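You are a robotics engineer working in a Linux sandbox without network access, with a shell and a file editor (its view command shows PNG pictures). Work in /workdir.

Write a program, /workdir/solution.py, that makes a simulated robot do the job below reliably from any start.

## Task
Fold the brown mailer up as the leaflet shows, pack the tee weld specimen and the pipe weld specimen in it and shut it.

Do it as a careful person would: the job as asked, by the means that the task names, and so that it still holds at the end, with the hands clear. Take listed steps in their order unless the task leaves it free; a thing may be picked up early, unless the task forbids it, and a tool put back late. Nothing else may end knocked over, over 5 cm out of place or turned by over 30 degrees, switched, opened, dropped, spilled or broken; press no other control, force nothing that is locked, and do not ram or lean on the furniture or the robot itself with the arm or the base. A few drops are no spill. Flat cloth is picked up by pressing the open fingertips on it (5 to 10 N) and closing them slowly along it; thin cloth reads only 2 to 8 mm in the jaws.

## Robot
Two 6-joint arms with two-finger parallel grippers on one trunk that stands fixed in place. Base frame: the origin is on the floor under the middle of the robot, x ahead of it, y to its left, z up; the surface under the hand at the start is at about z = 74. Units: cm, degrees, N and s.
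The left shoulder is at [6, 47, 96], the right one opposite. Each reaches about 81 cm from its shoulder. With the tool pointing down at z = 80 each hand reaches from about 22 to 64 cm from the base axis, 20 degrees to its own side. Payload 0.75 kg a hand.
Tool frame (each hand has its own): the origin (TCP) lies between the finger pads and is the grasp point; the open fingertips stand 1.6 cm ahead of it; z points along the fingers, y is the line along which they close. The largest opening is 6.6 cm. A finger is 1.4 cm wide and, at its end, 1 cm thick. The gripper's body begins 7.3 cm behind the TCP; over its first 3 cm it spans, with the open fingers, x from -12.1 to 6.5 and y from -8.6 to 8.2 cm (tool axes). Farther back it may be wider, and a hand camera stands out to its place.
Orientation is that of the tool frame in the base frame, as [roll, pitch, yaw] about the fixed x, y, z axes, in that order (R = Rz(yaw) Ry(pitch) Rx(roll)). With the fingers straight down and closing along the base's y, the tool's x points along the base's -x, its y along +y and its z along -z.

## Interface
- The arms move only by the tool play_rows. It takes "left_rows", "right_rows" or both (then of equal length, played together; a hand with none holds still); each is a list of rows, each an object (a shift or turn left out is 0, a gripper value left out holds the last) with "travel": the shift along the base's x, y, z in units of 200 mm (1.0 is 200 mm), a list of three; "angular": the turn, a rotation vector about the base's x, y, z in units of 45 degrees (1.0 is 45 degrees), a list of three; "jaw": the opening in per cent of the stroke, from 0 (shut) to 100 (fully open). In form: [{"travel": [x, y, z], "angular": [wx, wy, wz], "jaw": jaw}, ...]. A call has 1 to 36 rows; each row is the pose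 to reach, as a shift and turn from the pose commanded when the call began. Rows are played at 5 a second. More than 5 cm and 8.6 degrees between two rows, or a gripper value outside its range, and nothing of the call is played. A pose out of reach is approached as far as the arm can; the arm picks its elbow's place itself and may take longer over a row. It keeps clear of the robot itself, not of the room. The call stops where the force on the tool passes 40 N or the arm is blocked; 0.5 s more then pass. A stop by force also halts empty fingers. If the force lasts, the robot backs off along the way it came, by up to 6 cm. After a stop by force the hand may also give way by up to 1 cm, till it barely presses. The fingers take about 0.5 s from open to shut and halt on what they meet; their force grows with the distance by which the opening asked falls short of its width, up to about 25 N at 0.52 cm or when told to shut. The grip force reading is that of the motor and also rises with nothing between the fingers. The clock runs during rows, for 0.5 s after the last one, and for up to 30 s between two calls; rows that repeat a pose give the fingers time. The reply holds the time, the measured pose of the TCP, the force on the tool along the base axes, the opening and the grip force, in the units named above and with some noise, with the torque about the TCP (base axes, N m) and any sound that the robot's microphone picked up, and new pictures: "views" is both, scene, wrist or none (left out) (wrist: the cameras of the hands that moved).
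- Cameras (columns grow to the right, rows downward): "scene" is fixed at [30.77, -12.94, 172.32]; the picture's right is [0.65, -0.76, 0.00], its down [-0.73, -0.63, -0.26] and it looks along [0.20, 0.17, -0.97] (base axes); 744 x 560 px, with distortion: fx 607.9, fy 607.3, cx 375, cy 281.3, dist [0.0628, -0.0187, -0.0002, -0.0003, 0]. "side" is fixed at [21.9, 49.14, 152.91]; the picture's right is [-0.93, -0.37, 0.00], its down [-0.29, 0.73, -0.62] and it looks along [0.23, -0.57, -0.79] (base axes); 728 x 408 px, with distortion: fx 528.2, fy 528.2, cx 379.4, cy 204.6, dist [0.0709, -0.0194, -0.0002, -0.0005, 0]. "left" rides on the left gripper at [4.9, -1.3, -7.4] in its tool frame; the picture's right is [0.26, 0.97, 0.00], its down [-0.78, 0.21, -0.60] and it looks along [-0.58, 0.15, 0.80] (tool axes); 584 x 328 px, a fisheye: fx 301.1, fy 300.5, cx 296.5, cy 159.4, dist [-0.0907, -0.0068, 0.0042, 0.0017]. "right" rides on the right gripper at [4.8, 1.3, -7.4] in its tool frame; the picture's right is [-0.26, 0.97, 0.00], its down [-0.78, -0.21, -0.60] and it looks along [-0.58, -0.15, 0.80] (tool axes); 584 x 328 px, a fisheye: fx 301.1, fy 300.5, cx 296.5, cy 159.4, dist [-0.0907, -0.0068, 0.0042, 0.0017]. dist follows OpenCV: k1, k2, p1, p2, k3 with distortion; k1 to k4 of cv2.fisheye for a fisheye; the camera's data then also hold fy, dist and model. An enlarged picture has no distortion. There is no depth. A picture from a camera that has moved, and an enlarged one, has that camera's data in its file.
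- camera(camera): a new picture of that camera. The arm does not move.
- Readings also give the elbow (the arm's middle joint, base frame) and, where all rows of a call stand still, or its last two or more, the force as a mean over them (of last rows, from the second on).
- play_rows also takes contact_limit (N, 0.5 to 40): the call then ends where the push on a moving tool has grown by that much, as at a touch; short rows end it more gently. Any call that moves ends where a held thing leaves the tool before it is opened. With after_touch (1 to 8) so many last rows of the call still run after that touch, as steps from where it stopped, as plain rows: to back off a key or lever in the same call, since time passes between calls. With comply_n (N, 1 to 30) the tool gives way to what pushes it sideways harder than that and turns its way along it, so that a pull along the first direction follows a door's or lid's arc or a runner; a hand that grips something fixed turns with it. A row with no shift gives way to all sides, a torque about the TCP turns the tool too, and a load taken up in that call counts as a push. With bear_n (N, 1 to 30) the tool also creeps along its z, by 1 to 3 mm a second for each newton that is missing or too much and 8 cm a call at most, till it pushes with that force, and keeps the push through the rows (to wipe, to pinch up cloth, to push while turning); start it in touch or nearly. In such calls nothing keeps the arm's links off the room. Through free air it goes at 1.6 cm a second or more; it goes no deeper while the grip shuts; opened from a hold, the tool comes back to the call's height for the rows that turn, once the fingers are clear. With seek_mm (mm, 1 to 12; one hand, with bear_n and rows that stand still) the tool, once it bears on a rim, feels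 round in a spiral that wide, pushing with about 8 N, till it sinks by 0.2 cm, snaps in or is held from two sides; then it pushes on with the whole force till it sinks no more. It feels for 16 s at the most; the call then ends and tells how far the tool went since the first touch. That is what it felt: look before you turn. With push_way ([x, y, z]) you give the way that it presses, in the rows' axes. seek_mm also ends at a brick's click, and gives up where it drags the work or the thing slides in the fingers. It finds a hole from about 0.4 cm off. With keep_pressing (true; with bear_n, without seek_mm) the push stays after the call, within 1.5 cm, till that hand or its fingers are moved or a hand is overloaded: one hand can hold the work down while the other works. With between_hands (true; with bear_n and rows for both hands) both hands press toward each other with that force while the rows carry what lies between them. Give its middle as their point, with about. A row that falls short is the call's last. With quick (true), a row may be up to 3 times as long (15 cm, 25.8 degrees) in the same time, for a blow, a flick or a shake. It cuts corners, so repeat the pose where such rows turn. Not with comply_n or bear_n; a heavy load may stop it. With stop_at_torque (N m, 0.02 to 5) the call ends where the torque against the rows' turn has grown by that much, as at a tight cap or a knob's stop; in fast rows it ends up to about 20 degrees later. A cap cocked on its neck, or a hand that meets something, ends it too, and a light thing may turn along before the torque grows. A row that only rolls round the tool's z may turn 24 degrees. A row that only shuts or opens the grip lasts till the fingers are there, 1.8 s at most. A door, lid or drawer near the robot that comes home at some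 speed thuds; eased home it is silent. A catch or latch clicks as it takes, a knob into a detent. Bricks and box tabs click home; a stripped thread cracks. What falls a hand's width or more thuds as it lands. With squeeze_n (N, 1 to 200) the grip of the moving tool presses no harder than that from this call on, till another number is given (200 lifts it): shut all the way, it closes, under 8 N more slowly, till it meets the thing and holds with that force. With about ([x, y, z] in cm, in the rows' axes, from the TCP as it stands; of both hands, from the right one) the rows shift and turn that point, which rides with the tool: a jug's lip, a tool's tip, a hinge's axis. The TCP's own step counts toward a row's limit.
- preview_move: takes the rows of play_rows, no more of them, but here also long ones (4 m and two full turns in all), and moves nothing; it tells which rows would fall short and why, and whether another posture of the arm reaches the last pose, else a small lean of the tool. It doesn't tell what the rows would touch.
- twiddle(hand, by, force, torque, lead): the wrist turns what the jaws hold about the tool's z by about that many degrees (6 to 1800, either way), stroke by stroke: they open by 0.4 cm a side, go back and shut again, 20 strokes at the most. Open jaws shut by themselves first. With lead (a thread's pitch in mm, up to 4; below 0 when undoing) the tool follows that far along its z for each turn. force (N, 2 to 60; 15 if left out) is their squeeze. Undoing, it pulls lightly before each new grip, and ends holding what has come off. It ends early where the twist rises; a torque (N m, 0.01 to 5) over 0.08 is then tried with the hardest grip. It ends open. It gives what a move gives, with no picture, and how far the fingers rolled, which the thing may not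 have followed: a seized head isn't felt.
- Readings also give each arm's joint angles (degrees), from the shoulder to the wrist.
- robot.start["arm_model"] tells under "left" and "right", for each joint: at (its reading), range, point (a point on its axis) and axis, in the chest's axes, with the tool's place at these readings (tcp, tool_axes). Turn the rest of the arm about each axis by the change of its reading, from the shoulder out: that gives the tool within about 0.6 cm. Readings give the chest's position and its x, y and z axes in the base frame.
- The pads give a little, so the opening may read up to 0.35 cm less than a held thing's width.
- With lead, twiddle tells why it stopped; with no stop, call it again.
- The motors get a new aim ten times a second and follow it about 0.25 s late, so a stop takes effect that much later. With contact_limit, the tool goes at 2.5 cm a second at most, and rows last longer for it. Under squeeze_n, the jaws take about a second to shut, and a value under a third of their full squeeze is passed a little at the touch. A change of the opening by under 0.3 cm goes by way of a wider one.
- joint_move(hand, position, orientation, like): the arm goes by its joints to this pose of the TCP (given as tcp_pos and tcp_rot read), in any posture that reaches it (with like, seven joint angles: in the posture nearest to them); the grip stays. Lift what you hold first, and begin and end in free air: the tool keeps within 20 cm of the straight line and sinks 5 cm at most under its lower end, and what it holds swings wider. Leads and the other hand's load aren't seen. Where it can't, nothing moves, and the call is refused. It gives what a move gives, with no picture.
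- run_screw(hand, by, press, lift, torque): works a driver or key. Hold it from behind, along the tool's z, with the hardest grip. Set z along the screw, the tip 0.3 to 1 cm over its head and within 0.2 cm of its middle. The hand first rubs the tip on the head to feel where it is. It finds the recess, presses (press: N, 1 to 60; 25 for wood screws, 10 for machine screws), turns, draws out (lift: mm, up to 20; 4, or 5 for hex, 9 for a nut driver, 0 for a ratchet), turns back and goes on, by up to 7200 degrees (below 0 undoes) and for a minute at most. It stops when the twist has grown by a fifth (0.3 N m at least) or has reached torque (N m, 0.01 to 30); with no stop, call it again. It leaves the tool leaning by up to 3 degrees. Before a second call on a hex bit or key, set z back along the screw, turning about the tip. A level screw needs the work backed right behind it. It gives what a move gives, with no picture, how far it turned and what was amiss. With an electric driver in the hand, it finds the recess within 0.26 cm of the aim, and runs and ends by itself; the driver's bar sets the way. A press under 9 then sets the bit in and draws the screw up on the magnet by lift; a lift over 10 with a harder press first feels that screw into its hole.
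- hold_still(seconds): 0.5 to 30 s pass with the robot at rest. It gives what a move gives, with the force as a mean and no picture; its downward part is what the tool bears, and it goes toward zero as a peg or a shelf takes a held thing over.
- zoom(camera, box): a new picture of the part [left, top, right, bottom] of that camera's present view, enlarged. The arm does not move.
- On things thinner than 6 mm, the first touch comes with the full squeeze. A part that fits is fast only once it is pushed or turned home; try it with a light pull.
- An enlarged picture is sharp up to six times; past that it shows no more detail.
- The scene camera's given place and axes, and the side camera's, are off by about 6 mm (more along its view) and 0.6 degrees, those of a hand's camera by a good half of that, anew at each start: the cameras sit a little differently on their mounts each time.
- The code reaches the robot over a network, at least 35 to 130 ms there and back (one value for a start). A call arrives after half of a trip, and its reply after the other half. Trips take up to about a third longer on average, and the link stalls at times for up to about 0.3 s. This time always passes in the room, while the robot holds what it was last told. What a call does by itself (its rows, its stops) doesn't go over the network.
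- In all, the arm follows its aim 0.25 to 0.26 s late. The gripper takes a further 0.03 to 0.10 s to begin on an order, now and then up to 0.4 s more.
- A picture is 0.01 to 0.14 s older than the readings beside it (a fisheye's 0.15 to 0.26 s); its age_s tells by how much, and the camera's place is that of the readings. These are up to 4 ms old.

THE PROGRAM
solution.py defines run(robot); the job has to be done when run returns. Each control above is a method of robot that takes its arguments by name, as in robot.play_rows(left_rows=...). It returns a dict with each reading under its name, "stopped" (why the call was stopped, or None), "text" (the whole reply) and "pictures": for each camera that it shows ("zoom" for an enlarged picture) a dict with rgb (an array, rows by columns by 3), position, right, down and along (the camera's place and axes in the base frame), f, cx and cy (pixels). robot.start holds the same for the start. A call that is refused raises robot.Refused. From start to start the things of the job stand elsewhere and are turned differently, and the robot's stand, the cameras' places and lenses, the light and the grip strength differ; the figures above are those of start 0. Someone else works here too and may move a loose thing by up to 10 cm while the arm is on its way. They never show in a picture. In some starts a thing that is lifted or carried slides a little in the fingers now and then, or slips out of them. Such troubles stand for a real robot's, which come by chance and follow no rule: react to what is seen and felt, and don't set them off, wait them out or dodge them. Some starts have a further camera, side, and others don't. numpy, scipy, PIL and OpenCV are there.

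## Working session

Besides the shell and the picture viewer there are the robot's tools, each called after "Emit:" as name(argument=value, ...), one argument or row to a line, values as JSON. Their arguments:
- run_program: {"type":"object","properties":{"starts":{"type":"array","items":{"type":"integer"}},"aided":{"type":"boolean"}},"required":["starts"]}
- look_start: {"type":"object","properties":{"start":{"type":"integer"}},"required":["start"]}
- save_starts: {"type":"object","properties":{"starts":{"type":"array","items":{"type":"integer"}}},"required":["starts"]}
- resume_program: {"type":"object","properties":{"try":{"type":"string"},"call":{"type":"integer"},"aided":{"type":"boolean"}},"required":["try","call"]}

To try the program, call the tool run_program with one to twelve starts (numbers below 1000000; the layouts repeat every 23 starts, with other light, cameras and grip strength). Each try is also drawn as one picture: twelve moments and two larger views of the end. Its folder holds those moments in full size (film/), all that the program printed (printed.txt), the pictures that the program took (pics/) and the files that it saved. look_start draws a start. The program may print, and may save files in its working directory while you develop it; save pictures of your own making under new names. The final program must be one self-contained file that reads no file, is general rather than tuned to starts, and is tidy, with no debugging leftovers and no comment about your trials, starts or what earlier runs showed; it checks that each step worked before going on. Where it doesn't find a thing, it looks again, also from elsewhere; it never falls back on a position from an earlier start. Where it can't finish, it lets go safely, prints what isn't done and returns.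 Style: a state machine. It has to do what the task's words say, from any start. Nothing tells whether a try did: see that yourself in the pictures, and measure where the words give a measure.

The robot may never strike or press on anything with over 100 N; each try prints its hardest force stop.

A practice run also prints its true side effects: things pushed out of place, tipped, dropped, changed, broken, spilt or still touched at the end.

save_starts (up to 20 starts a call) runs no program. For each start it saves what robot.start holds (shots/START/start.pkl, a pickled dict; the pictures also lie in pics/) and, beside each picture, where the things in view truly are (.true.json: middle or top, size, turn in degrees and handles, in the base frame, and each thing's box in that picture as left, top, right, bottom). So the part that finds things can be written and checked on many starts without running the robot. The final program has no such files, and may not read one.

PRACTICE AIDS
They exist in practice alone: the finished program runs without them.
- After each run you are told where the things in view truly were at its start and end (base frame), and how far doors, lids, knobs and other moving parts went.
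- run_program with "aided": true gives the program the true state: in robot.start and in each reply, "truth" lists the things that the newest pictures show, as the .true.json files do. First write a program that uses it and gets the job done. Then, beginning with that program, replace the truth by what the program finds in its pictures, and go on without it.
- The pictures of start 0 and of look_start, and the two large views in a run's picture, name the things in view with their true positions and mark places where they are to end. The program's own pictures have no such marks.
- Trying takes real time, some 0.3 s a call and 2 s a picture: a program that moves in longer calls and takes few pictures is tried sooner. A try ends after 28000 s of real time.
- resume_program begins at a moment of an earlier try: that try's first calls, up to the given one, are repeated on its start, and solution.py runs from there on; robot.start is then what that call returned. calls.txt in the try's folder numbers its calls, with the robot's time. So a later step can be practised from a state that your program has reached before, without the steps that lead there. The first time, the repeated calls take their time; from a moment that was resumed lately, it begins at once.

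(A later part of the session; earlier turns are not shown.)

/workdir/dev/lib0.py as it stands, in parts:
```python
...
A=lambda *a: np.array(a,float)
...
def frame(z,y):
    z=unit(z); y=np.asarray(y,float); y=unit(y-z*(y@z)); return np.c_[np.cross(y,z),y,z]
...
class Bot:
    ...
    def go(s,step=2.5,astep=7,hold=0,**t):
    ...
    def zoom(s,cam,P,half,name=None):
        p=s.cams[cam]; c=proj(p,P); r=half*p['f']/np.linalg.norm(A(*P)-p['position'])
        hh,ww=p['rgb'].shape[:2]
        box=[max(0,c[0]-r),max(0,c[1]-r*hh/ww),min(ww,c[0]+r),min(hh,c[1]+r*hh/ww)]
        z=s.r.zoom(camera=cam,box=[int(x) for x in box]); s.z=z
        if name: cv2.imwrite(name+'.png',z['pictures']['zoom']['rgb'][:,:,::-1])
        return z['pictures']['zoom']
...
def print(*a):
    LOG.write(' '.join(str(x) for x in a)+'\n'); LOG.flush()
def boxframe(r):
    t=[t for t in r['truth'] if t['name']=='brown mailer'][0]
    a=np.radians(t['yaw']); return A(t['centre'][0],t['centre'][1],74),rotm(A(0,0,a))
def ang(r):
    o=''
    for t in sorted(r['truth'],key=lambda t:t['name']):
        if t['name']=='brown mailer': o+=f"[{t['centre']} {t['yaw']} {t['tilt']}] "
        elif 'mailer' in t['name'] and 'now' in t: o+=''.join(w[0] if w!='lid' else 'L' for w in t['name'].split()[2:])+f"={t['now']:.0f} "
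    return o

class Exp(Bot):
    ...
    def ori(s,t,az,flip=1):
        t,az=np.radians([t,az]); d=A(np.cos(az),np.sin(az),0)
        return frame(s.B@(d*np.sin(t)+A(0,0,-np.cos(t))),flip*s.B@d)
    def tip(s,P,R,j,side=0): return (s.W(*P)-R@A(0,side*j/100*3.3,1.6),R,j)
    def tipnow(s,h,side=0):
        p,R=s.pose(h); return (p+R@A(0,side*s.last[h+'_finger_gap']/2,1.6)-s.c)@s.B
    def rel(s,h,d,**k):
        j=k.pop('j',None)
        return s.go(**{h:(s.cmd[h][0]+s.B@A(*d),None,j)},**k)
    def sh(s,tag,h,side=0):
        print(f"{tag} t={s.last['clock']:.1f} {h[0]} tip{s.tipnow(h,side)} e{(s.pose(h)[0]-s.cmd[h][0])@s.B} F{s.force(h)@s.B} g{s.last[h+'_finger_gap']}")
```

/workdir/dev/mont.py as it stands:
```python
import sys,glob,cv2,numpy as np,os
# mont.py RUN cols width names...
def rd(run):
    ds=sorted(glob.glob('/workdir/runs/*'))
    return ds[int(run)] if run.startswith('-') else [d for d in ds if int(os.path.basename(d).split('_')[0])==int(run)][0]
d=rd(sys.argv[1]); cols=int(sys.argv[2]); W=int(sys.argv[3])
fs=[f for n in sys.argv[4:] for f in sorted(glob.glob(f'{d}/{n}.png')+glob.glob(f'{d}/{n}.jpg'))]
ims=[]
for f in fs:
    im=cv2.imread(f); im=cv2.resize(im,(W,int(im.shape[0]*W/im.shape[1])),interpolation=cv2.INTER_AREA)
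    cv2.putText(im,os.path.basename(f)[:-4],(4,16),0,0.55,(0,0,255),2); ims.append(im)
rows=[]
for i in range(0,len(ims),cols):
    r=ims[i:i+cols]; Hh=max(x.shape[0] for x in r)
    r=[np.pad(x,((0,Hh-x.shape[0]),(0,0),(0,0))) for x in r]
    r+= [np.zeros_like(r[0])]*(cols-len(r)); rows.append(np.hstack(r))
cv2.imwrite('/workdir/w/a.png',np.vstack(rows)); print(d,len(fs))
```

```bash
cd /workdir; d=$(ls -d runs/* | tail -1); cat $d/log.txt; rm $d/pics/000*; python3 dev/mont.py -1 4 440  'pics/*_right'
```

```text
STOP stopped in row 12 (left hand): the force on the tool changed by as much as was asked; the commanded pose now lies on the row's line, as far along as the tool got | stopped in row 12 (left hand): the force on the tool changed by as much as was asked; the commanded pose now lies on the row's line, as far along as the tool got
touch t=6.4 l tip[-4.28 -0.26  0.58] e[-0.29 -0.27  1.58] F[-0.31 -0.39  0.6 ] g0.0
press t=7.3 l tip[-4.31 -0.26  0.58] e[-0.32 -0.27  2.18] F[-4.06 -3.33  8.3 ] g0.0
STOP stopped in row 8 (right hand): the force on the tool changed by as much as was asked; the commanded pose now lies on the row's line, as far along as the tool got | stopped in row 8 (right hand): the force on the tool changed by as much as was asked; the commanded pose now lies on the row's line, as far along as the tool got
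--- 55 touch t=10.7 r tip[23.    2.36  0.9 ] e[-0.17 -0.14  1.89] F[ 0.4   0.09 -0.9 ] g6.57
press t=11.7 r tip[22.99  2.36  0.89] e[-0.18 -0.14  2.29] F[ 2.   -5.64  8.  ] g6.58
slide t=13.1 r tip[22.42  2.38  0.93] e[ 0.25 -0.12  2.33] F[ 4.78 -6.78  8.  ] g6.58
slide t=14.4 r tip[21.71  2.73  0.92] e[0.54 0.23 2.32] F[ 7.13 -4.13  8.  ] g6.58
slide t=15.8 r tip[20.33  2.65  0.99] e[0.17 0.14 2.38] F[ 3.42 -4.56  6.9 ] g6.57
[[35.8, 0.8, 74.2] -89.0 0] bw=-0 fw=0 lbe=0 lfe=0 liw=-0 low=0 lwt=0 rbe=0 rfe=0 riw=0 row=-0 rwt=-0 
lift t=17.6 r tip[19.96  2.39  1.67] e[-0.03 -0.08  1.58] F[-2.1   5.74 -8.9 ] g6.62
[[35.8, 0.9, 74.2] -90.0 0] bw=-0 fw=0 lbe=0 lfe=0 liw=-0 low=0 lwt=0 rbe=0 rfe=0 riw=0 row=1 rwt=0 
[[35.8, 0.9, 74.1] -90.0 0] bw=-0 fw=0 lbe=0 lfe=0 liw=-0 low=0 lwt=0 rbe=0 rfe=0 riw=0 row=1 rwt=0 
STOP stopped in row 4 (right hand): the force on the tool changed by as much as was asked; the commanded pose now lies on the row's line, as far along as the tool got | stopped in row 4 (right hand): the force on the tool changed by as much as was asked; the commanded pose now lies on the row's line, as far along as the tool got
--- 45 touch t=21.3 r tip[23.26  2.13  3.3 ] e[ 0.07 -0.34  4.32] F[-0.61 -0.39 -1.8 ] g6.62
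press t=22.3 r tip[23.23  2.17  3.25] e[ 0.04 -0.32  4.67] F[ 0.64 -3.31  3.3 ] g6.62
slide t=23.7 r tip[22.3   1.96  3.17] e[ 0.12 -0.54  4.59] F[ 2.91 -4.95  3.  ] g6.62
slide t=25.0 r tip[21.4   1.94  3.13] e[ 0.22 -0.54  4.55] F[ 3.11 -5.46  4.8 ] g6.62
slide t=26.4 r tip[20.4   1.97  3.09] e[ 0.22 -0.52  4.51] F[ 3.6  -5.66  4.7 ] g6.62
[[35.8, 0.9, 74.1] -90.0 0] bw=-0 fw=0 lbe=0 lfe=0 liw=-0 low=0 lwt=0 rbe=0 rfe=0 riw=0 row=1 rwt=0 
lift t=28.2 r tip[20.38  1.81  3.72] e[ 0.36 -0.6   3.63] F[ 0.1 -0.1 -7.3] g6.62
[[35.8, 0.9, 74.1] -90.0 0] bw=-0 fw=0 lbe=0 lfe=0 liw=-0 low=0 lwt=0 rbe=0 rfe=0 riw=0 row=1 rwt=0 
[[35.8, 0.9, 74.1] -90.0 0] bw=-0 fw=0 lbe=0 lfe=0 liw=-0 low=0 lwt=0 rbe=0 rfe=0 riw=0 row=1 rwt=0 
STOP stopped in row 5 (right hand): the force on the tool changed by as much as was asked; the commanded pose now lies on the row's line, as far along as the tool got | stopped in row 5 (right hand): the force on the tool changed by as much as was asked; the commanded pose now lies on the row's line, as far along as the tool got
--- 30 touch t=32.4 r tip[23.37  2.1   5.48] e[ 0.18 -0.38  6.49] F[ 0.09 -0.5  -2.  ] g6.62
press t=33.4 r tip[23.34  2.1   5.5 ] e[ 0.15 -0.38  6.91] F[ 0.6  -0.11  1.7 ] g6.62
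slide t=34.7 r tip[22.41  2.01  5.51] e[ 0.23 -0.47  6.93] F[ 4.49 -6.48  2.8 ] g6.62
slide t=36.1 r tip[21.44  1.96  5.4 ] e[ 0.26 -0.51  6.81] F[ 4.59 -6.08  2.6 ] g6.62
slide t=37.5 r tip[20.53  1.97  5.46] e[ 0.35 -0.49  6.87] F[ 4.38 -7.08  2.7 ] g6.62
[[35.8, 0.9, 74.1] -90.0 0] bw=-0 fw=0 lbe=0 lfe=0 liw=-0 low=0 lwt=0 rbe=0 rfe=0 riw=0 row=1 rwt=0 
lift t=39.3 r tip[20.41  1.77  5.84] e[ 0.38 -0.65  5.73] F[-1.09  0.82 -7.2 ] g6.62
[[35.8, 0.9, 74.1] -90.0 0] bw=-0 fw=0 lbe=0 lfe=0 liw=-0 low=0 lwt=0 rbe=0 rfe=0 riw=0 row=1 rwt=0 
[[35.8, 0.9, 74.1] -90.0 0] bw=-0 fw=0 lbe=0 lfe=0 liw=-0 low=0 lwt=0 rbe=0 rfe=0 riw=0 row=1 rwt=0 
STOP stopped in row 6 (right hand): the force on the tool changed by as much as was asked; the commanded pose now lies on the row's line, as far along as the tool got | stopped in row 6 (right hand): the force on the tool changed by as much as was asked; the commanded pose now lies on the row's line, as far along as the tool got
--- 15 touch t=43.9 r tip[23.33  2.12  7.48] e[ 0.11 -0.37  8.48] F[ 1.36 -2.42 -2.5 ] g6.62
press t=44.9 r tip[23.3   2.25  7.5 ] e[ 0.09 -0.26  8.9 ] F[-2.33  4.14  0.6 ] g6.62
slide t=46.2 r tip[22.53  2.04  7.53] e[ 0.33 -0.45  8.94] F[ 5.08 -6.79  1.3 ] g6.62
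slide t=47.6 r tip[21.45  2.15  7.68] e[ 0.25 -0.36  9.09] F[ 5.56 -7.8   1.5 ] g6.62
slide t=49.0 r tip[20.58  2.11  7.57] e[ 0.38 -0.39  8.98] F[ 4.77 -7.48  0.1 ] g6.62
[[35.8, 0.9, 74.1] -90.0 0] bw=-0 fw=0 lbe=0 lfe=0 liw=-0 low=0 lwt=0 rbe=0 rfe=0 riw=0 row=1 rwt=0 
lift t=50.8 r tip[20.54  1.89  8.05] e[ 0.51 -0.57  7.92] F[-0.28  1.01 -6.3 ] g6.62
[[35.8, 0.9, 74.1] -90.0 0] bw=-0 fw=0 lbe=0 lfe=0 liw=-0 low=0 lwt=0 rbe=0 rfe=0 riw=0 row=1 rwt=0 
[[35.8, 0.9, 74.1] -90.0 0] bw=-0 fw=0 lbe=0 lfe=0 liw=-0 low=0 lwt=0 L=-0 rfe=0 riw=0 row=1 rwt=0 
STOP stopped in row 4 (right hand): the force on the tool changed by as much as was asked; the commanded pose now lies on the row's line, as far along as the tool got | stopped in row 4 (right hand): the force on the tool changed by as much as was asked; the commanded pose now lies on the row's line, as far along as the tool got
--- 0 touch t=54.9 r tip[23.26  2.33 10.43] e[ 0.07 -0.18 11.43] F[-1.48  1.03 -2.4 ] g0.0
press t=55.8 r tip[23.29  2.29 10.43] e[ 0.09 -0.22 11.83] F[-2.15  2.94  2.  ] g0.0
slide t=57.3 r tip[22.48  2.22 10.39] e[ 0.29 -0.28 11.79] F[ 6.47 -7.61 -0.4 ] g0.0
slide t=58.7 r tip[21.43  2.18 10.32] e[ 0.24 -0.32 11.72] F[ 6.88 -6.72  0.6 ] g0.0
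slide t=60.1 r tip[20.53  2.21 10.37] e[ 0.34 -0.29 11.77] F[ 6.68 -7.12  0.  ] g0.0
[[35.8, 0.9, 74.1] -90.0 0] bw=-0 fw=0 lbe=0 lfe=0 liw=-0 low=0 lwt=0 rbe=0 rfe=0 riw=0 row=1 rwt=0 
lift t=61.9 r tip[20.4   2.04 11.05] e[ 0.39 -0.44 10.95] F[ 1.18 -0.92 -5.6 ] g0.0
[[35.8, 0.9, 74.1] -90.0 0] bw=-0 fw=0 lbe=0 lfe=0 liw=-0 low=0 lwt=0 rbe=0 rfe=0 riw=0 row=1 rwt=0 
[[35.8, 0.9, 74.1] -90.0 0] bw=-0 fw=0 lbe=0 lfe=0 liw=-0 low=0 lwt=0 L=0 rfe=0 riw=0 row=1 rwt=0 
/workdir/runs/007_start0 20
```

View /workdir/w/a.png

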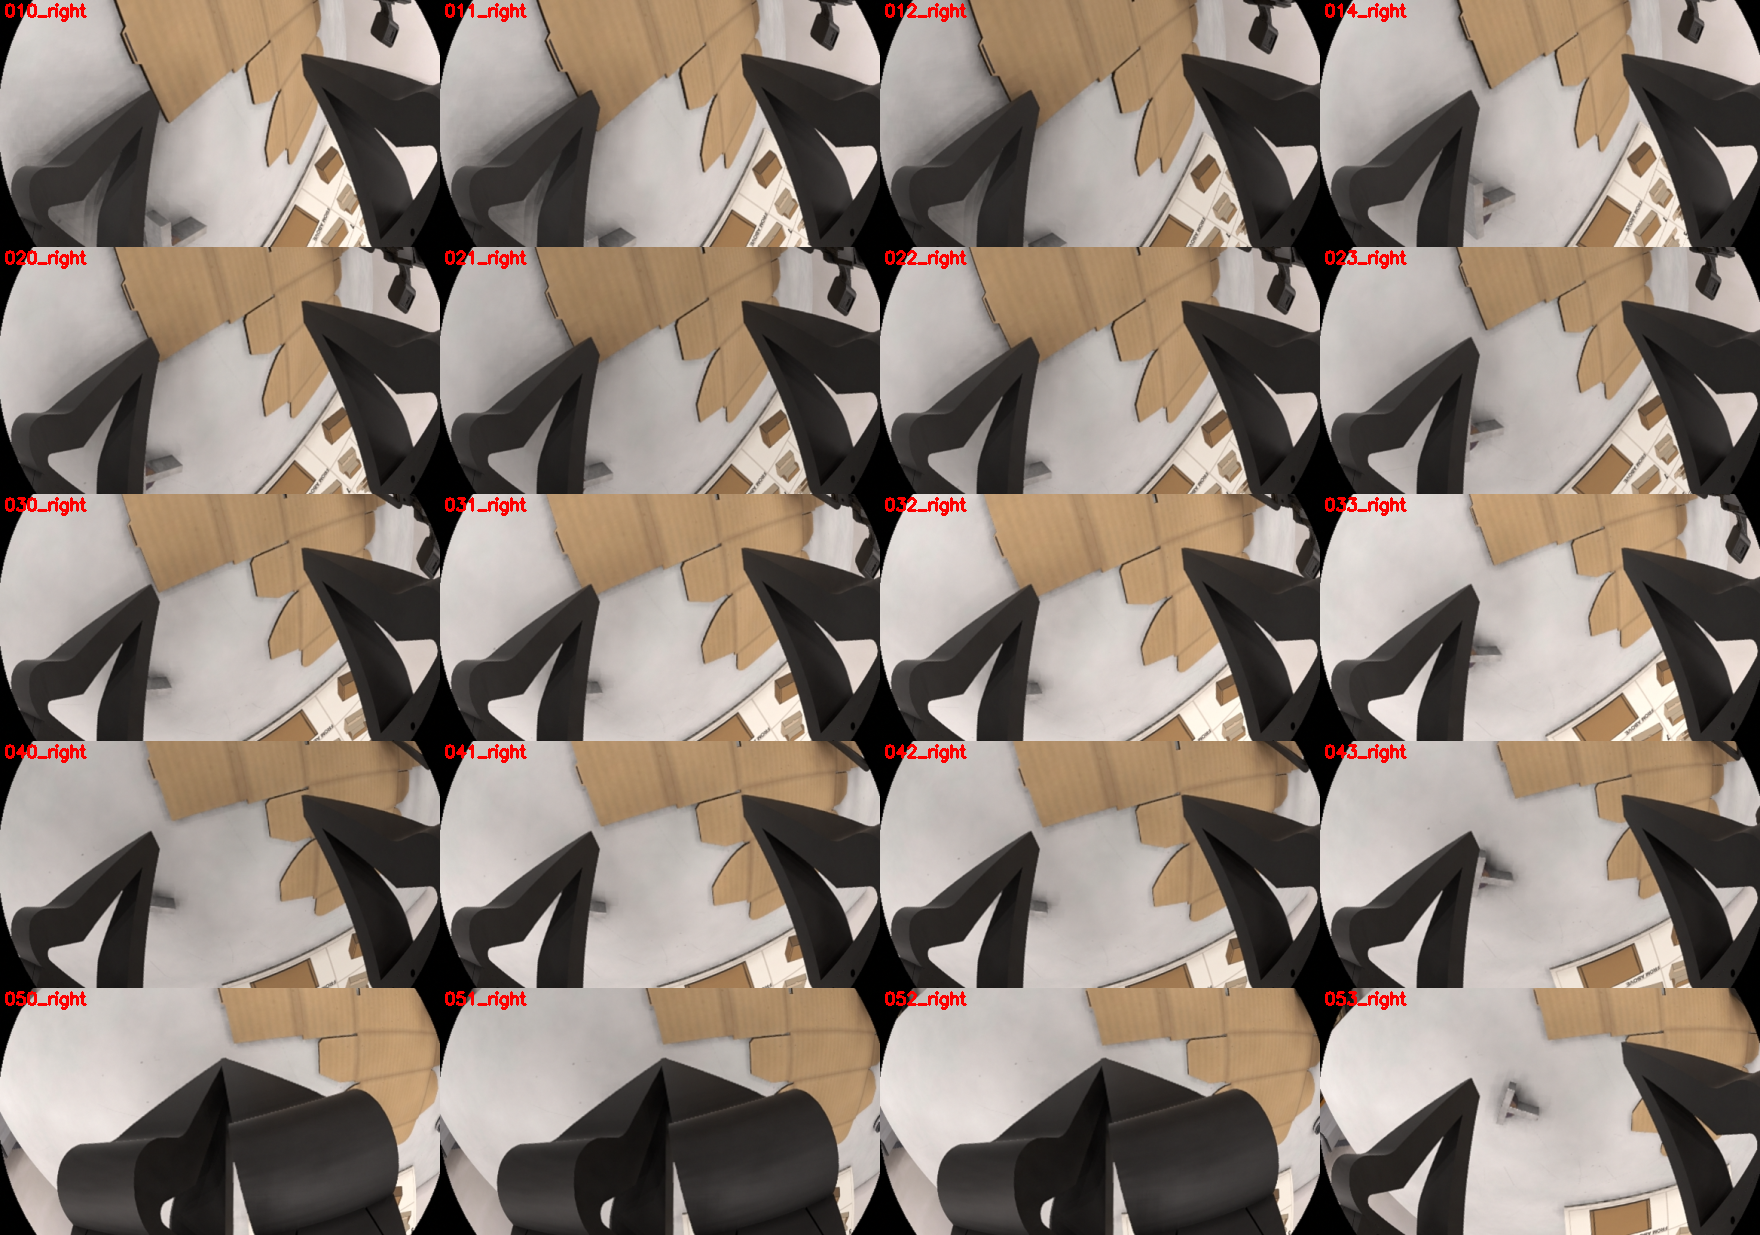

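```bash
cd /workdir; cat >> dev/lib0.py <<'E'
    def touch(s,h,xy,R,j,side,press,z0=0.2):
        s.go(**{h:s.tip((*xy,2),R,j,side)})
        z=z0
        while True:
            s.go(step=0.6,**{h:s.tip((*xy,z-0.3),R,j,side)})
            m=s.tipnow(h,side)[2]
            if m-(z-0.3)>0.85 or z<-1.5: break
            z-=0.3
        s.go(**{h:s.tip((*xy,m-press),R,j,side)})
        return m
E
cat > dev/e2.py <<'E'
def run(robot):
    b=Exp(robot)
    RL=b.ori(10,0,-1)
    b.go(left=b.tip((-4,0,3),RL,0),right=b.tip((24,2.5,6),b.ori(45,180),100,-1),hold=2)
    b.touch('left',(-4,0),RL,0,0,1.1); b.sh('press','left')
    for t in (40,25,10,0):
        RR=b.ori(t,180)
        b.touch('right',(23,2.5),RR,100 if t>0 else 0,-1,0.6); b.sh(f'--- {t} touch','right',-1)
        for i in range(2):
            b.rel('right',(-1.2,0,0),step=0.3,views='wrist' if i>0 else 'none'); b.sh('slide','right',-1)
        print(ang(b.last))
        b.rel('right',(-0.3,0,2.5),step=0.3,views='wrist'); b.sh('lift','right',-1)
        print(ang(b.last))
        b.go(right=b.tip((24,2.5,2),RR,100,-1),hold=1,views='wrist'); print(ang(b.last))
        b.c,b.B=boxframe(b.last)
E
cat dev/lib0.py dev/e2.py > solution.py
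```

```text
(no output)
```

Emit:
run_program(
  starts=[0],
  aided=true,
)

```text
start 0: the program ran to its end; ended at 53 s after 42 calls; force stops 4, the hardest at 40 N; side effects: none; picture: runs/008_start0/film.png
truly, at the start (base frame, cm): brown mailer middle [35.8, 0.3, 74.1], turned -89.0 degrees; tee weld specimen middle [47.6, -25.2, 74.8], turned -33.0 degrees; brown mailer inside top [36.2, 0.3, 74.3], turned -89.0 degrees; pipe weld specimen middle [61.1, 22.3, 74.8], turned 99.0 degrees; brown mailer right wall top middle [36.1, -15.3, 74.1], turned to -0.0 degrees (shut 90.0, open 0.0); brown mailer right outer wall middle [36.1, -12.0, 74.1], turned to -0.0 degrees (shut 90.0, open 0.0); brown mailer right front ear middle [28.1, -11.1, 74.1], turned to -0.0 degrees (shut 90.0, open 0.0); brown mailer right inner wall middle [36.2, -18.5, 74.1], turned to 0.0 degrees (shut 90.0, open 0.0); brown mailer left wall top middle [35.5, 15.8, 74.1], turned to -0.0 degrees (shut 90.0, open 0.0); brown mailer left outer wall middle [35.6, 12.6, 74.1], turned to -0.0 degrees (shut 90.0, open 0.0); brown mailer right back ear middle [44.0, -10.8, 74.1], turned to 0.0 degrees (shut 90.0, open 0.0); brown mailer left front ear middle [27.7, 11.3, 74.1], turned to -0.0 degrees (shut 90.0, open 0.0); brown mailer left inner wall middle [35.5, 19.0, 74.1], turned to -0.0 degrees (shut 90.0, open 0.0); brown mailer front wall middle [27.8, 0.1, 74.1], turned to -0.0 degrees (shut 90.0, open 0.0); brown mailer left back ear middle [43.6, 11.7, 74.1], turned to 0.0 degrees (shut 90.0, open 0.0); brown mailer back wall middle [44.0, 0.4, 74.1], turned to -0.0 degrees (shut 90.0, open 0.0)
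truly, at the end (base frame, cm): brown mailer middle [36.1, 0.8, 74.2], turned -89.0 degrees; tee weld specimen middle [47.6, -25.2, 74.8], turned -33.0 degrees; brown mailer inside top [36.5, 0.8, 74.3], turned -89.0 degrees; pipe weld specimen middle [61.1, 22.3, 74.8], turned 99.0 degrees; brown mailer right inner wall middle [36.4, -18.0, 74.2], turned to 0.0 degrees (shut 90.0, open 0.0); brown mailer right wall top middle [36.4, -14.8, 74.2], turned to 0.0 degrees (shut 90.0, open 0.0); brown mailer front wall middle [28.0, 0.6, 74.2], turned to 0.0 degrees (shut 90.0, open 0.0); brown mailer left outer wall middle [35.8, 13.1, 74.2], turned to 0.0 degrees (shut 90.0, open 0.0); brown mailer back wall middle [44.2, 1.0, 74.2], turned to -0.0 degrees (shut 90.0, open 0.0); brown mailer right outer wall middle [36.3, -11.5, 74.2], turned to 0.1 degrees (shut 90.0, open 0.0); brown mailer left front ear middle [27.9, 11.9, 74.2], turned to 0.0 degrees (shut 90.0, open 0.0); brown mailer left back ear middle [43.8, 12.2, 74.2], turned to 0.0 degrees (shut 90.0, open 0.0); brown mailer left wall top middle [35.7, 16.4, 74.2], turned to 0.0 degrees (shut 90.0, open 0.0); brown mailer right back ear middle [44.2, -10.3, 74.2], turned to 0.0 degrees (shut 90.0, open 0.0); brown mailer right front ear middle [28.3, -10.6, 74.2], turned to 0.0 degrees (shut 90.0, open 0.0); brown mailer left inner wall middle [35.7, 19.6, 74.2], turned to 0.0 degrees (shut 90.0, open 0.0)
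truly, parts that move: brown mailer right wall top turns from 90 (shut) to 0 (open) degrees: -0 at the start, -0 to -0 on the way, 0 at the end; brown mailer right outer wall turns from 90 (shut) to 0 (open) degrees: -0 at the start, -0 to 0.2 on the way, 0.1 at the end; brown mailer right front ear turns from 90 (shut) to 0 (open) degrees: -0 at the start, -0 to -0 on the way, 0 at the end; brown mailer right inner wall turns from 90 (shut) to 0 (open) degrees: 0 at the start, 0 to 0 on the way, 0 at the end; brown mailer left wall top turns from 90 (shut) to 0 (open) degrees: -0 at the start, -0 to -0 on the way, 0 at the end; brown mailer left outer wall turns from 90 (shut) to 0 (open) degrees: -0 at the start, -0 to -0 on the way, 0 at the end; brown mailer right back ear turns from 90 (shut) to 0 (open) degrees: 0 at the start, 0 to 0 on the way, 0 at the end; brown mailer left front ear turns from 90 (shut) to 0 (open) degrees: -0 at the start, -0 to -0 on the way, 0 at the end
```

```bash
cd /workdir; d=$(ls -d runs/* | tail -1); cat $d/log.txt; rm $d/pics/000*; python3 dev/mont.py -1 3 440  'pics/*_right'
```

```text
press t=8.0 l tip[-4.24 -0.1   0.27] e[-0.25 -0.11  1.09] F[-10.64  -7.82  16.4 ] g0.0
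--- 40 touch t=11.9 r tip[23.17  2.08  0.64] e[ 0.26 -0.3   0.59] F[ 9.06 -8.16 16.2 ] g6.49
slide t=13.5 r tip[23.14  2.14  0.64] e[ 1.4  -0.16  0.6 ] F[ 17.78 -18.31  22.8 ] g6.55
STOP stopped in row 4 (right hand): the force on the tool passed its limit at 40 N (the readings are from after the stop); the commanded pose is now the measured one | stopped in row 4 (right hand): the force on the tool passed its limit at 40 N (the readings are from after the stop); the commanded pose is now the measured one
slide t=14.7 r tip[23.1   2.16  0.68] e[0. 0. 0.] F[-0.3   0.21  2.7 ] g6.58
[[36.0, 0.0, 74.1] -89.0 0] bw=0 fw=0 lbe=0 lfe=0 liw=-0 low=0 lwt=-0 rbe=0 rfe=0 riw=0 row=0 rwt=0 
lift t=17.1 r tip[23.08  2.18  2.52] e[ 0.26  0.01 -0.66] F[-2.4   5.54 -8.1 ] g6.6
[[36.0, 0.0, 74.1] -89.0 0] bw=0 fw=0 lbe=0 lfe=0 liw=-0 low=0 lwt=-0 rbe=0 rfe=0 riw=0 row=0 rwt=0 
[[36.0, 0.0, 74.1] -89.0 0] bw=0 fw=0 lbe=0 lfe=0 liw=-0 low=0 lwt=-0 rbe=0 rfe=0 riw=0 row=0 rwt=0 
--- 25 touch t=22.9 r tip[23.16  2.49  0.38] e[0.19 0.04 0.61] F[ 7.27 -7.43 19.6 ] g6.56
slide t=24.5 r tip[23.16  2.54  0.35] e[1.33 0.18 0.57] F[ 19.92 -21.85  27.8 ] g6.61
STOP stopped in row 2 (right hand): the force on the tool passed its limit at 40 N (the readings are from after the stop); the commanded pose is now the measured one | stopped in row 2 (right hand): the force on the tool passed its limit at 40 N (the readings are from after the stop); the commanded pose is now the measured one
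slide t=25.4 r tip[23.15  2.53  0.38] e[0. 0. 0.] F[ 0.64 -3.41  5.  ] g6.58
[[36.0, 0.0, 74.1] -89.0 0] bw=0 fw=0 lbe=0 lfe=0 liw=-0 low=0 lwt=-0 rbe=0 rfe=0 riw=0 row=0 rwt=0 
lift t=27.8 r tip[23.16  2.19  2.06] e[ 0.27 -0.31 -0.83] F[-0.99  0.42 -7.6 ] g6.61
[[36.1, -0.1, 74.1] -89.0 0] bw=0 fw=0 lbe=0 lfe=0 liw=-0 low=0 lwt=-0 rbe=0 rfe=0 riw=0 row=0 rwt=0 
[[36.1, -0.1, 74.1] -89.0 0] bw=0 fw=0 lbe=0 lfe=0 liw=-0 low=0 lwt=-0 rbe=0 rfe=0 riw=0 row=0 rwt=0 
--- 10 touch t=33.7 r tip[23.16  2.57  0.17] e[0.16 0.05 0.61] F[ 5.02 -4.59 14.9 ] g6.61
slide t=35.2 r tip[23.12  2.64  0.18] e[1.3  0.25 0.59] F[ 18.12 -16.02  23.6 ] g6.61
STOP stopped in row 4 (right hand): the force on the tool passed its limit at 40 N (the readings are from after the stop); the commanded pose is now the measured one | stopped in row 4 (right hand): the force on the tool passed its limit at 40 N (the readings are from after the stop); the commanded pose is now the measured one
slide t=36.6 r tip[23.12  2.68  0.18] e[0. 0. 0.] F[-0.77  1.81  4.2 ] g6.61
[[36.1, -0.1, 74.1] -89.0 0] bw=0 fw=0 lbe=0 lfe=0 liw=-0 low=0 lwt=-0 rbe=0 rfe=0 riw=0 row=0 rwt=0 
lift t=39.0 r tip[23.19  2.3   1.76] e[ 0.35 -0.36 -0.95] F[ 1.41  0.58 -7.6 ] g6.61
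[[36.1, -0.1, 74.1] -89.0 0] bw=0 fw=0 lbe=0 lfe=0 liw=-0 low=0 lwt=-0 rbe=0 rfe=-0 riw=0 row=0 rwt=0 
[[36.1, -0.1, 74.1] -89.0 0] bw=0 fw=0 lbe=0 lfe=0 liw=-0 low=0 lwt=-0 rbe=0 rfe=-0 riw=0 row=0 rwt=0 
--- 0 touch t=46.0 r tip[23.05  2.41  0.03] e[ 0.06 -0.1   0.6 ] F[ 4.95 -8.69 16.6 ] g0.0
slide t=47.5 r tip[23.01  2.44  0.03] e[ 1.2  -0.04  0.6 ] F[ 16.19 -17.79  21.7 ] g0.0
STOP stopped in row 5 (right hand): the force on the tool passed its limit at 40 N (the readings are from after the stop); the commanded pose is now the measured one | stopped in row 5 (right hand): the force on the tool passed its limit at 40 N (the readings are from after the stop); the commanded pose is now the measured one
slide t=49.0 r tip[22.71  2.69  0.06] e[0. 0. 0.] F[ 0.3  -0.21 -0.7 ] g0.0
[[36.1, 0.8, 74.2] -89.0 0] bw=-0 fw=0 lbe=0 lfe=0 liw=0 low=0 lwt=0 rbe=0 rfe=0 riw=0 row=0 rwt=0 
lift t=51.4 r tip[23.01  2.22  1.66] e[ 0.57 -0.43 -0.9 ] F[ 1.1   0.08 -6.5 ] g0.0
[[36.1, 0.8, 74.2] -89.0 0] bw=-0 fw=0 lbe=0 lfe=0 liw=0 low=0 lwt=0 rbe=0 rfe=0 riw=0 row=0 rwt=0 
[[36.1, 0.8, 74.2] -89.0 0] bw=-0 fw=0 lbe=0 lfe=0 liw=0 low=0 lwt=0 rbe=0 rfe=0 riw=0 row=0 rwt=0 
/workdir/runs/008_start0 12
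```

View /workdir/w/a.png

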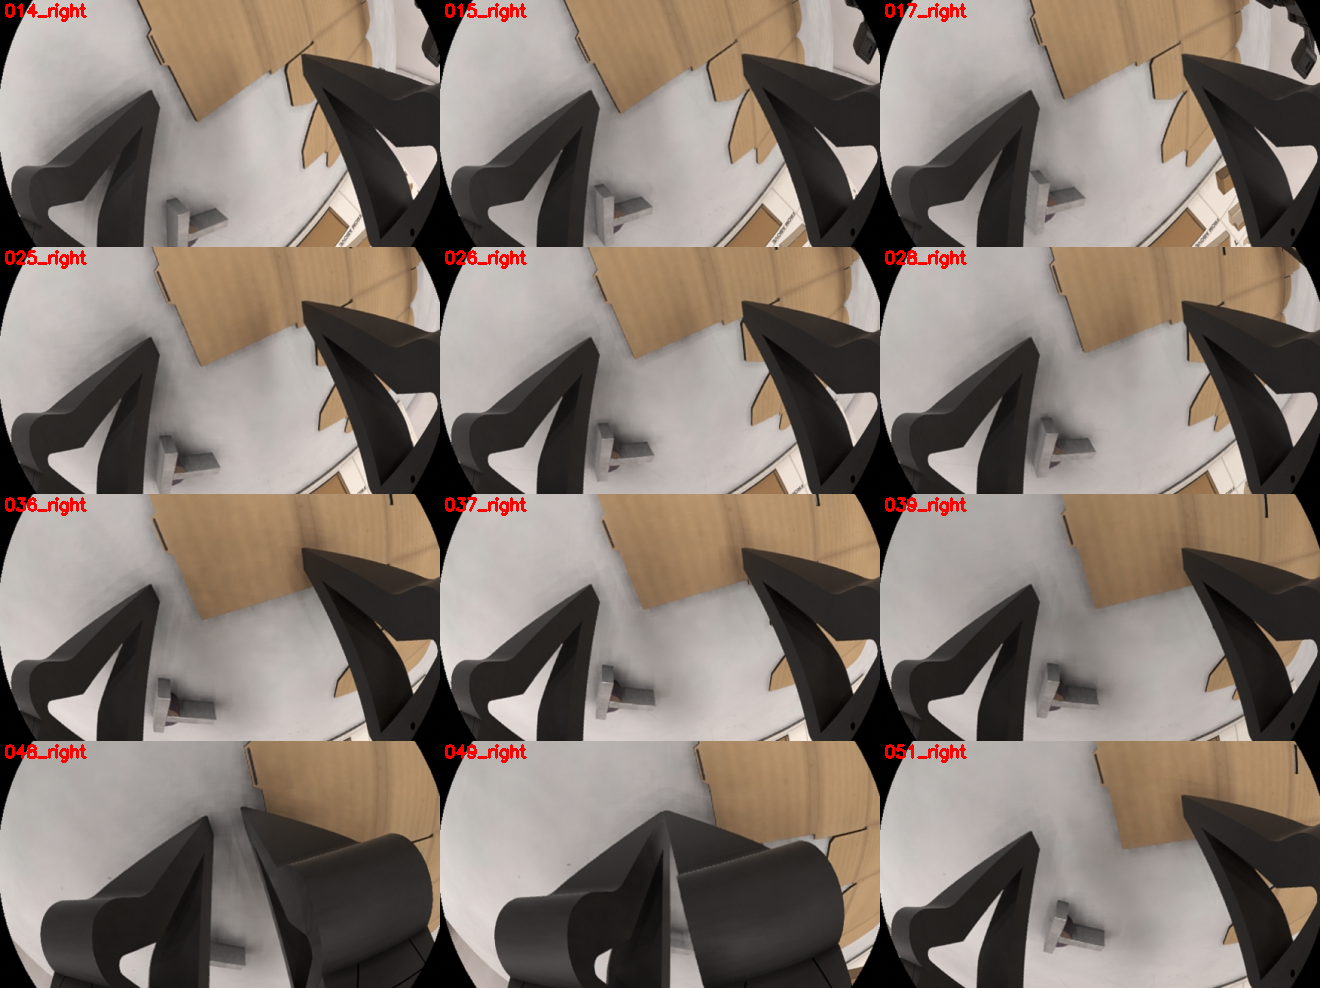

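```bash
cd /workdir; cat > dev/e2.py <<'E'
def run(robot):
    b=Exp(robot)
    RL=frame(b.B@A(0.17,0,-1),b.B@A(0,1,0))
    RR=b.ori(10,180)
    b.go(left=b.tip((0,0,3),RL,30),right=b.tip((23,2.5,4),RR,0),hold=2)
    b.touch('right',(23.2,2.5),RR,0,0,0.5); b.sh('touch','right')
    m=b.touch('left',(0,0),RL,30,0,0.6); b.sh('press','left')
    def look(tag):
        r=robot.camera(camera='right'); print(tag,ang(r))
    look('a')
    for i in range(2):
        b.rel('left',(0.9,0,0),step=0.3); b.sh('push','left'); b.sh('push','right'); look('p')
    p0=b.cmd['right'][0]
    for th in (5,10,20,30,45,60,75,90):
        r=12.3; t=np.radians(th)
        b.go(step=0.4,right=(p0+b.B@A(-r*(1-np.cos(t))-0.2,0,0.6+r*np.sin(t)),None,None)); b.sh(f'arc{th}','right'); b.sh('     ','left'); look('')
E
cat dev/lib0.py dev/e2.py > solution.py
```

```text
(no output)
```

Emit:
run_program(
  starts=[0],
  aided=true,
)

```text
start 0: the program ran to its end; ended at 33 s after 33 calls; force stops 0; side effects: lab box is still touched; picture: runs/009_start0/film.png
truly, at the start (base frame, cm): brown mailer middle [35.8, 0.3, 74.1], turned -89.0 degrees; tee weld specimen middle [47.6, -25.2, 74.8], turned -33.0 degrees; brown mailer inside top [36.2, 0.3, 74.3], turned -89.0 degrees; pipe weld specimen middle [61.1, 22.3, 74.8], turned 99.0 degrees; brown mailer right wall top middle [36.1, -15.3, 74.1], turned to -0.0 degrees (shut 90.0, open 0.0); brown mailer right outer wall middle [36.1, -12.0, 74.1], turned to -0.0 degrees (shut 90.0, open 0.0); brown mailer right front ear middle [28.1, -11.1, 74.1], turned to -0.0 degrees (shut 90.0, open 0.0); brown mailer right inner wall middle [36.2, -18.5, 74.1], turned to 0.0 degrees (shut 90.0, open 0.0); brown mailer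 left wall top middle [35.5, 15.8, 74.1], turned to -0.0 degrees (shut 90.0, open 0.0); brown mailer left outer wall middle [35.6, 12.6, 74.1], turned to -0.0 degrees (shut 90.0, open 0.0); brown mailer right back ear middle [44.0, -10.8, 74.1], turned to 0.0 degrees (shut 90.0, open 0.0); brown mailer left front ear middle [27.7, 11.3, 74.1], turned to -0.0 degrees (shut 90.0, open 0.0); brown mailer left inner wall middle [35.5, 19.0, 74.1], turned to -0.0 degrees (shut 90.0, open 0.0); brown mailer front wall middle [27.8, 0.1, 74.1], turned to -0.0 degrees (shut 90.0, open 0.0); brown mailer left back ear middle [43.6, 11.7, 74.1], turned to 0.0 degrees (shut 90.0, open 0.0); brown mailer back wall middle [44.0, 0.4, 74.1], turned to -0.0 degrees (shut 90.0, open 0.0)
truly, at the end (base frame, cm): brown mailer middle [36.3, -1.0, 74.1], turned -89.0 degrees; tee weld specimen middle [47.6, -25.2, 74.8], turned -33.0 degrees; brown mailer inside top [36.7, -1.0, 74.3], turned -89.0 degrees; pipe weld specimen middle [61.1, 22.3, 74.8], turned 99.0 degrees; brown mailer front wall middle [28.3, -1.2, 74.1], turned to 0.0 degrees (shut 90.0, open 0.0); brown mailer back wall middle [44.5, -0.9, 74.1], turned to 0.0 degrees (shut 90.0, open 0.0); brown mailer left outer wall middle [36.1, 11.3, 74.1], turned to 0.0 degrees (shut 90.0, open 0.0); brown mailer right outer wall middle [36.6, -13.3, 74.2], turned to 0.0 degrees (shut 90.0, open 0.0); brown mailer left front ear middle [28.2, 10.1, 74.2], turned to 0.0 degrees (shut 90.0, open 0.0); brown mailer left back ear middle [44.1, 10.4, 74.2], turned to 0.0 degrees (shut 90.0, open 0.0); brown mailer right front ear middle [28.6, -12.4, 74.2], turned to 0.0 degrees (shut 90.0, open 0.0); brown mailer right back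 ear middle [44.5, -12.1, 74.2], turned to 0.0 degrees (shut 90.0, open 0.0); brown mailer right wall top middle [36.6, -16.6, 74.2], turned to -0.0 degrees (shut 90.0, open 0.0); brown mailer left wall top middle [36.1, 14.6, 74.2], turned to -0.0 degrees (shut 90.0, open 0.0); brown mailer lid middle [52.4, -0.7, 74.1], turned to -0.0 degrees (shut 90.0, open 0.0); brown mailer right inner wall middle [36.7, -19.8, 74.2], turned to -0.0 degrees (shut 90.0, open 0.0)
truly, parts that move: brown mailer right wall top turns from 90 (shut) to 0 (open) degrees: -0 at the start, -0 to -0 on the way, -0 at the end; brown mailer right outer wall turns from 90 (shut) to 0 (open) degrees: -0 at the start, -0 to -0 on the way, 0 at the end; brown mailer right front ear turns from 90 (shut) to 0 (open) degrees: -0 at the start, -0 to -0 on the way, 0 at the end; brown mailer right inner wall turns from 90 (shut) to 0 (open) degrees: 0 at the start, 0 to 0 on the way, -0 at the end; brown mailer left wall top turns from 90 (shut) to 0 (open) degrees: -0 at the start, -0 to -0 on the way, -0 at the end; brown mailer left outer wall turns from 90 (shut) to 0 (open) degrees: -0 at the start, -0 to -0 on the way, 0 at the end; brown mailer right back ear turns from 90 (shut) to 0 (open) degrees: 0 at the start, 0 to 0 on the way, 0 at the end; brown mailer left front ear turns from 90 (shut) to 0 (open) degrees: -0 at the start, -0 to -0 on the way, 0 at the end
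```

```bash
cd /workdir; d=$(ls -d runs/* | tail -1); cat $d/log.txt; rm $d/pics/000*; python3 dev/mont.py -1 4 400  'pics/*_right'
```

```text
touch t=8.9 r tip[23.15  2.34  0.12] e[-0.03 -0.16  0.5 ] F[ 0.4  -0.21  7.3 ] g0.01
press t=13.3 l tip[-0.33 -0.    0.27] e[-0.34  0.03  0.6 ] F[-11.02  -6.61   9.5 ] g1.95
a [[36.0, 0.0, 74.1] -89.0 0] bw=0 fw=0 lbe=0 lfe=0 low=0 lwt=-0 L=-0 rbe=0 rfe=0 riw=-0 row=0 rwt=-0 
push t=14.8 l tip[0.36 0.37 0.26] e[-0.55  0.4   0.59] F[-13.23  -7.37   9.2 ] g1.97
push t=14.8 r tip[23.16  2.34  0.13] e[-0.02 -0.16  0.51] F[-1.    0.22  5.1 ] g0.01
p [[36.2, -0.5, 74.1] -89.0 0] bw=0 fw=0 lbe=0 lfe=0 low=0 lwt=-0 L=0 rbe=0 rfe=0 riw=-0 row=0 rwt=-0 
push t=16.2 l tip[0.85 0.57 0.26] e[-0.95  0.6   0.59] F[-16.05  -8.62  10.2 ] g1.97
push t=16.2 r tip[23.16  2.34  0.13] e[-0.02 -0.16  0.51] F[-0.18  0.9   4.5 ] g0.01
p [[36.3, -0.8, 74.1] -89.0 0] bw=0 fw=0 lbe=0 lfe=0 low=0 lwt=-0 L=0 rbe=0 rfe=0 riw=-0 row=0 rwt=-0 
arc5 t=17.9 r tip[23.33  1.91  0.7 ] e[ 0.38 -0.56 -0.59] F[-1.16  2.12 -8.6 ] g0.01
      t=17.9 l tip[0.97 0.53 0.3 ] e[-0.83  0.56  0.63] F[-12.    -5.59  10.7 ] g1.99
 [[36.3, -0.9, 74.1] -89.0 0] bw=0 fw=0 lbe=0 lfe=0 low=0 lwt=-0 L=0 rbe=0 rfe=0 riw=-0 row=0 rwt=-0 
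arc10 t=19.1 r tip[23.27  1.82  1.7 ] e[ 0.45 -0.65 -0.65] F[-0.01 -0.6  -7.5 ] g0.01
      t=19.1 l tip[0.99 0.54 0.3 ] e[-0.81  0.57  0.63] F[-10.71  -6.01   9.3 ] g1.99
 [[36.3, -0.9, 74.1] -89.0 0] bw=0 fw=0 lbe=0 lfe=0 low=0 lwt=-0 L=0 rbe=0 rfe=0 riw=-0 row=0 rwt=-0 
arc20 t=21.0 r tip[22.73  1.88  3.69] e[ 0.47 -0.58 -0.73] F[-0.4   0.01 -7.5 ] g0.01
      t=21.0 l tip[1.02 0.54 0.3 ] e[-0.78  0.57  0.63] F[-10.18  -4.22   8.1 ] g1.99
 [[36.3, -0.9, 74.1] -89.0 0] bw=0 fw=0 lbe=0 lfe=0 low=0 lwt=-0 L=-0 rbe=0 rfe=0 riw=-0 row=0 rwt=-0 
arc30 t=22.8 r tip[21.81  1.92  5.73] e[ 0.46 -0.55 -0.63] F[ 0.5  -0.11 -6.3 ] g0.01
      t=22.8 l tip[1.06 0.54 0.29] e[-0.74  0.58  0.62] F[-9.39 -4.94  9.2 ] g1.99
 [[36.3, -1.0, 74.1] -89.0 0] bw=0 fw=0 lbe=0 lfe=0 low=0 lwt=-0 L=-0 rbe=0 rfe=0 riw=-0 row=0 rwt=-0 
arc45 t=25.3 r tip[19.85  1.92  8.04] e[ 0.44 -0.54 -0.87] F[-0.58  1.11 -7.5 ] g0.01
      t=25.3 l tip[1.1  0.55 0.29] e[-0.71  0.58  0.62] F[-8.77 -4.05  9.6 ] g1.99
 [[36.3, -1.0, 74.1] -89.0 0] bw=0 fw=0 lbe=0 lfe=0 low=0 lwt=-0 L=-0 rbe=0 rfe=0 riw=-0 row=0 rwt=-0 
arc60 t=27.8 r tip[17.31  2.06 10.26] e[ 0.45 -0.42 -0.61] F[ 0.67 -1.91 -4.5 ] g0.01
      t=27.8 l tip[1.12 0.55 0.29] e[-0.69  0.58  0.62] F[-8.35 -2.85  9.4 ] g1.99
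 [[36.3, -1.0, 74.1] -89.0 0] bw=0 fw=0 lbe=0 lfe=0 low=0 lwt=-0 L=-0 rbe=0 rfe=0 riw=-0 row=0 rwt=-0 
arc75 t=30.2 r tip[14.25  2.23 12.22] e[ 0.38 -0.26  0.12] F[ 7.47 -7.53 -0.1 ] g0.01
      t=30.2 l tip[1.12 0.55 0.27] e[-0.69  0.58  0.6 ] F[-5.95 -3.1  10.1 ] g1.99
 [[36.3, -1.0, 74.1] -89.0 0] bw=0 fw=0 lbe=0 lfe=0 low=0 lwt=-0 L=-0 rbe=0 rfe=0 riw=-0 row=0 rwt=-0 
arc90 t=32.6 r tip[11.74  2.96 12.64] e[1.05 0.46 0.13] F[11.19 -6.5   1.3 ] g0.01
      t=32.6 l tip[1.13 0.55 0.26] e[-0.68  0.59  0.59] F[-6.95 -2.78  9.3 ] g1.98
 [[36.3, -1.0, 74.1] -89.0 0] bw=0 fw=0 lbe=0 lfe=0 low=0 lwt=-0 L=-0 rbe=0 rfe=0 riw=-0 row=0 rwt=-0 
/workdir/runs/009_start0 11
```

View /workdir/w/a.png

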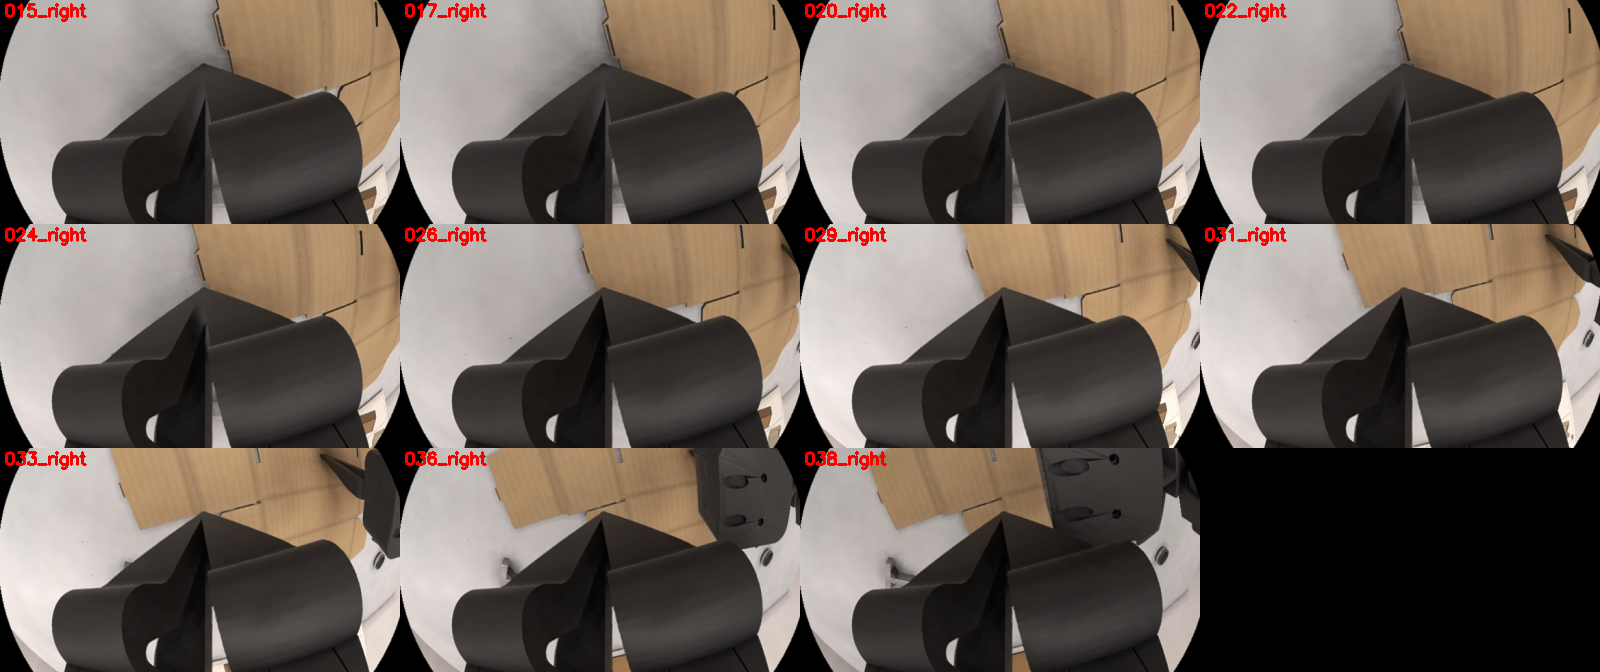

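```bash
cd /workdir; cat > dev/e2.py <<'E'
def run(robot):
    b=Exp(robot)
    RL=b.ori(15,0,-1)
    def look(tag,z=False):
        r=robot.camera(camera='right'); print(tag,ang(r))
        if z: robot.zoom(camera='right',box=[150,70,300,170])
    for t in (30,10):
        RR=b.ori(t,180)
        b.go(left=b.tip((-4,0,3),RL,0),right=b.tip((23,2.5,4),RR,100,-1),hold=2)
        b.touch('left',(-4,0),RL,0,0,0.9); b.sh('press','left')
        b.touch('right',(22.6,2.5),RR,100,-1,0.45); b.sh('touch','right',-1)
        look('a',1)
        for j in (80,60,40):
            b.go(right=(None,None,j),hold=1); b.sh(f'close{j}','right',-1); print(b.last['right_gripper_force']); look('c',j==60)
        for i in range(2):
            b.rel('right',(-0.3,0,1.5),step=0.4); b.sh('up','right',-1); look('u')
        b.go(right=b.tip((25,2.5,3),RR,100,-1),left=b.tip((-4,0,3),RL,0)); look('r')
        b.c,b.B=boxframe(robot.camera(camera='scene'))
E
cat dev/lib0.py dev/e2.py > solution.py
```

```text
(no output)
```

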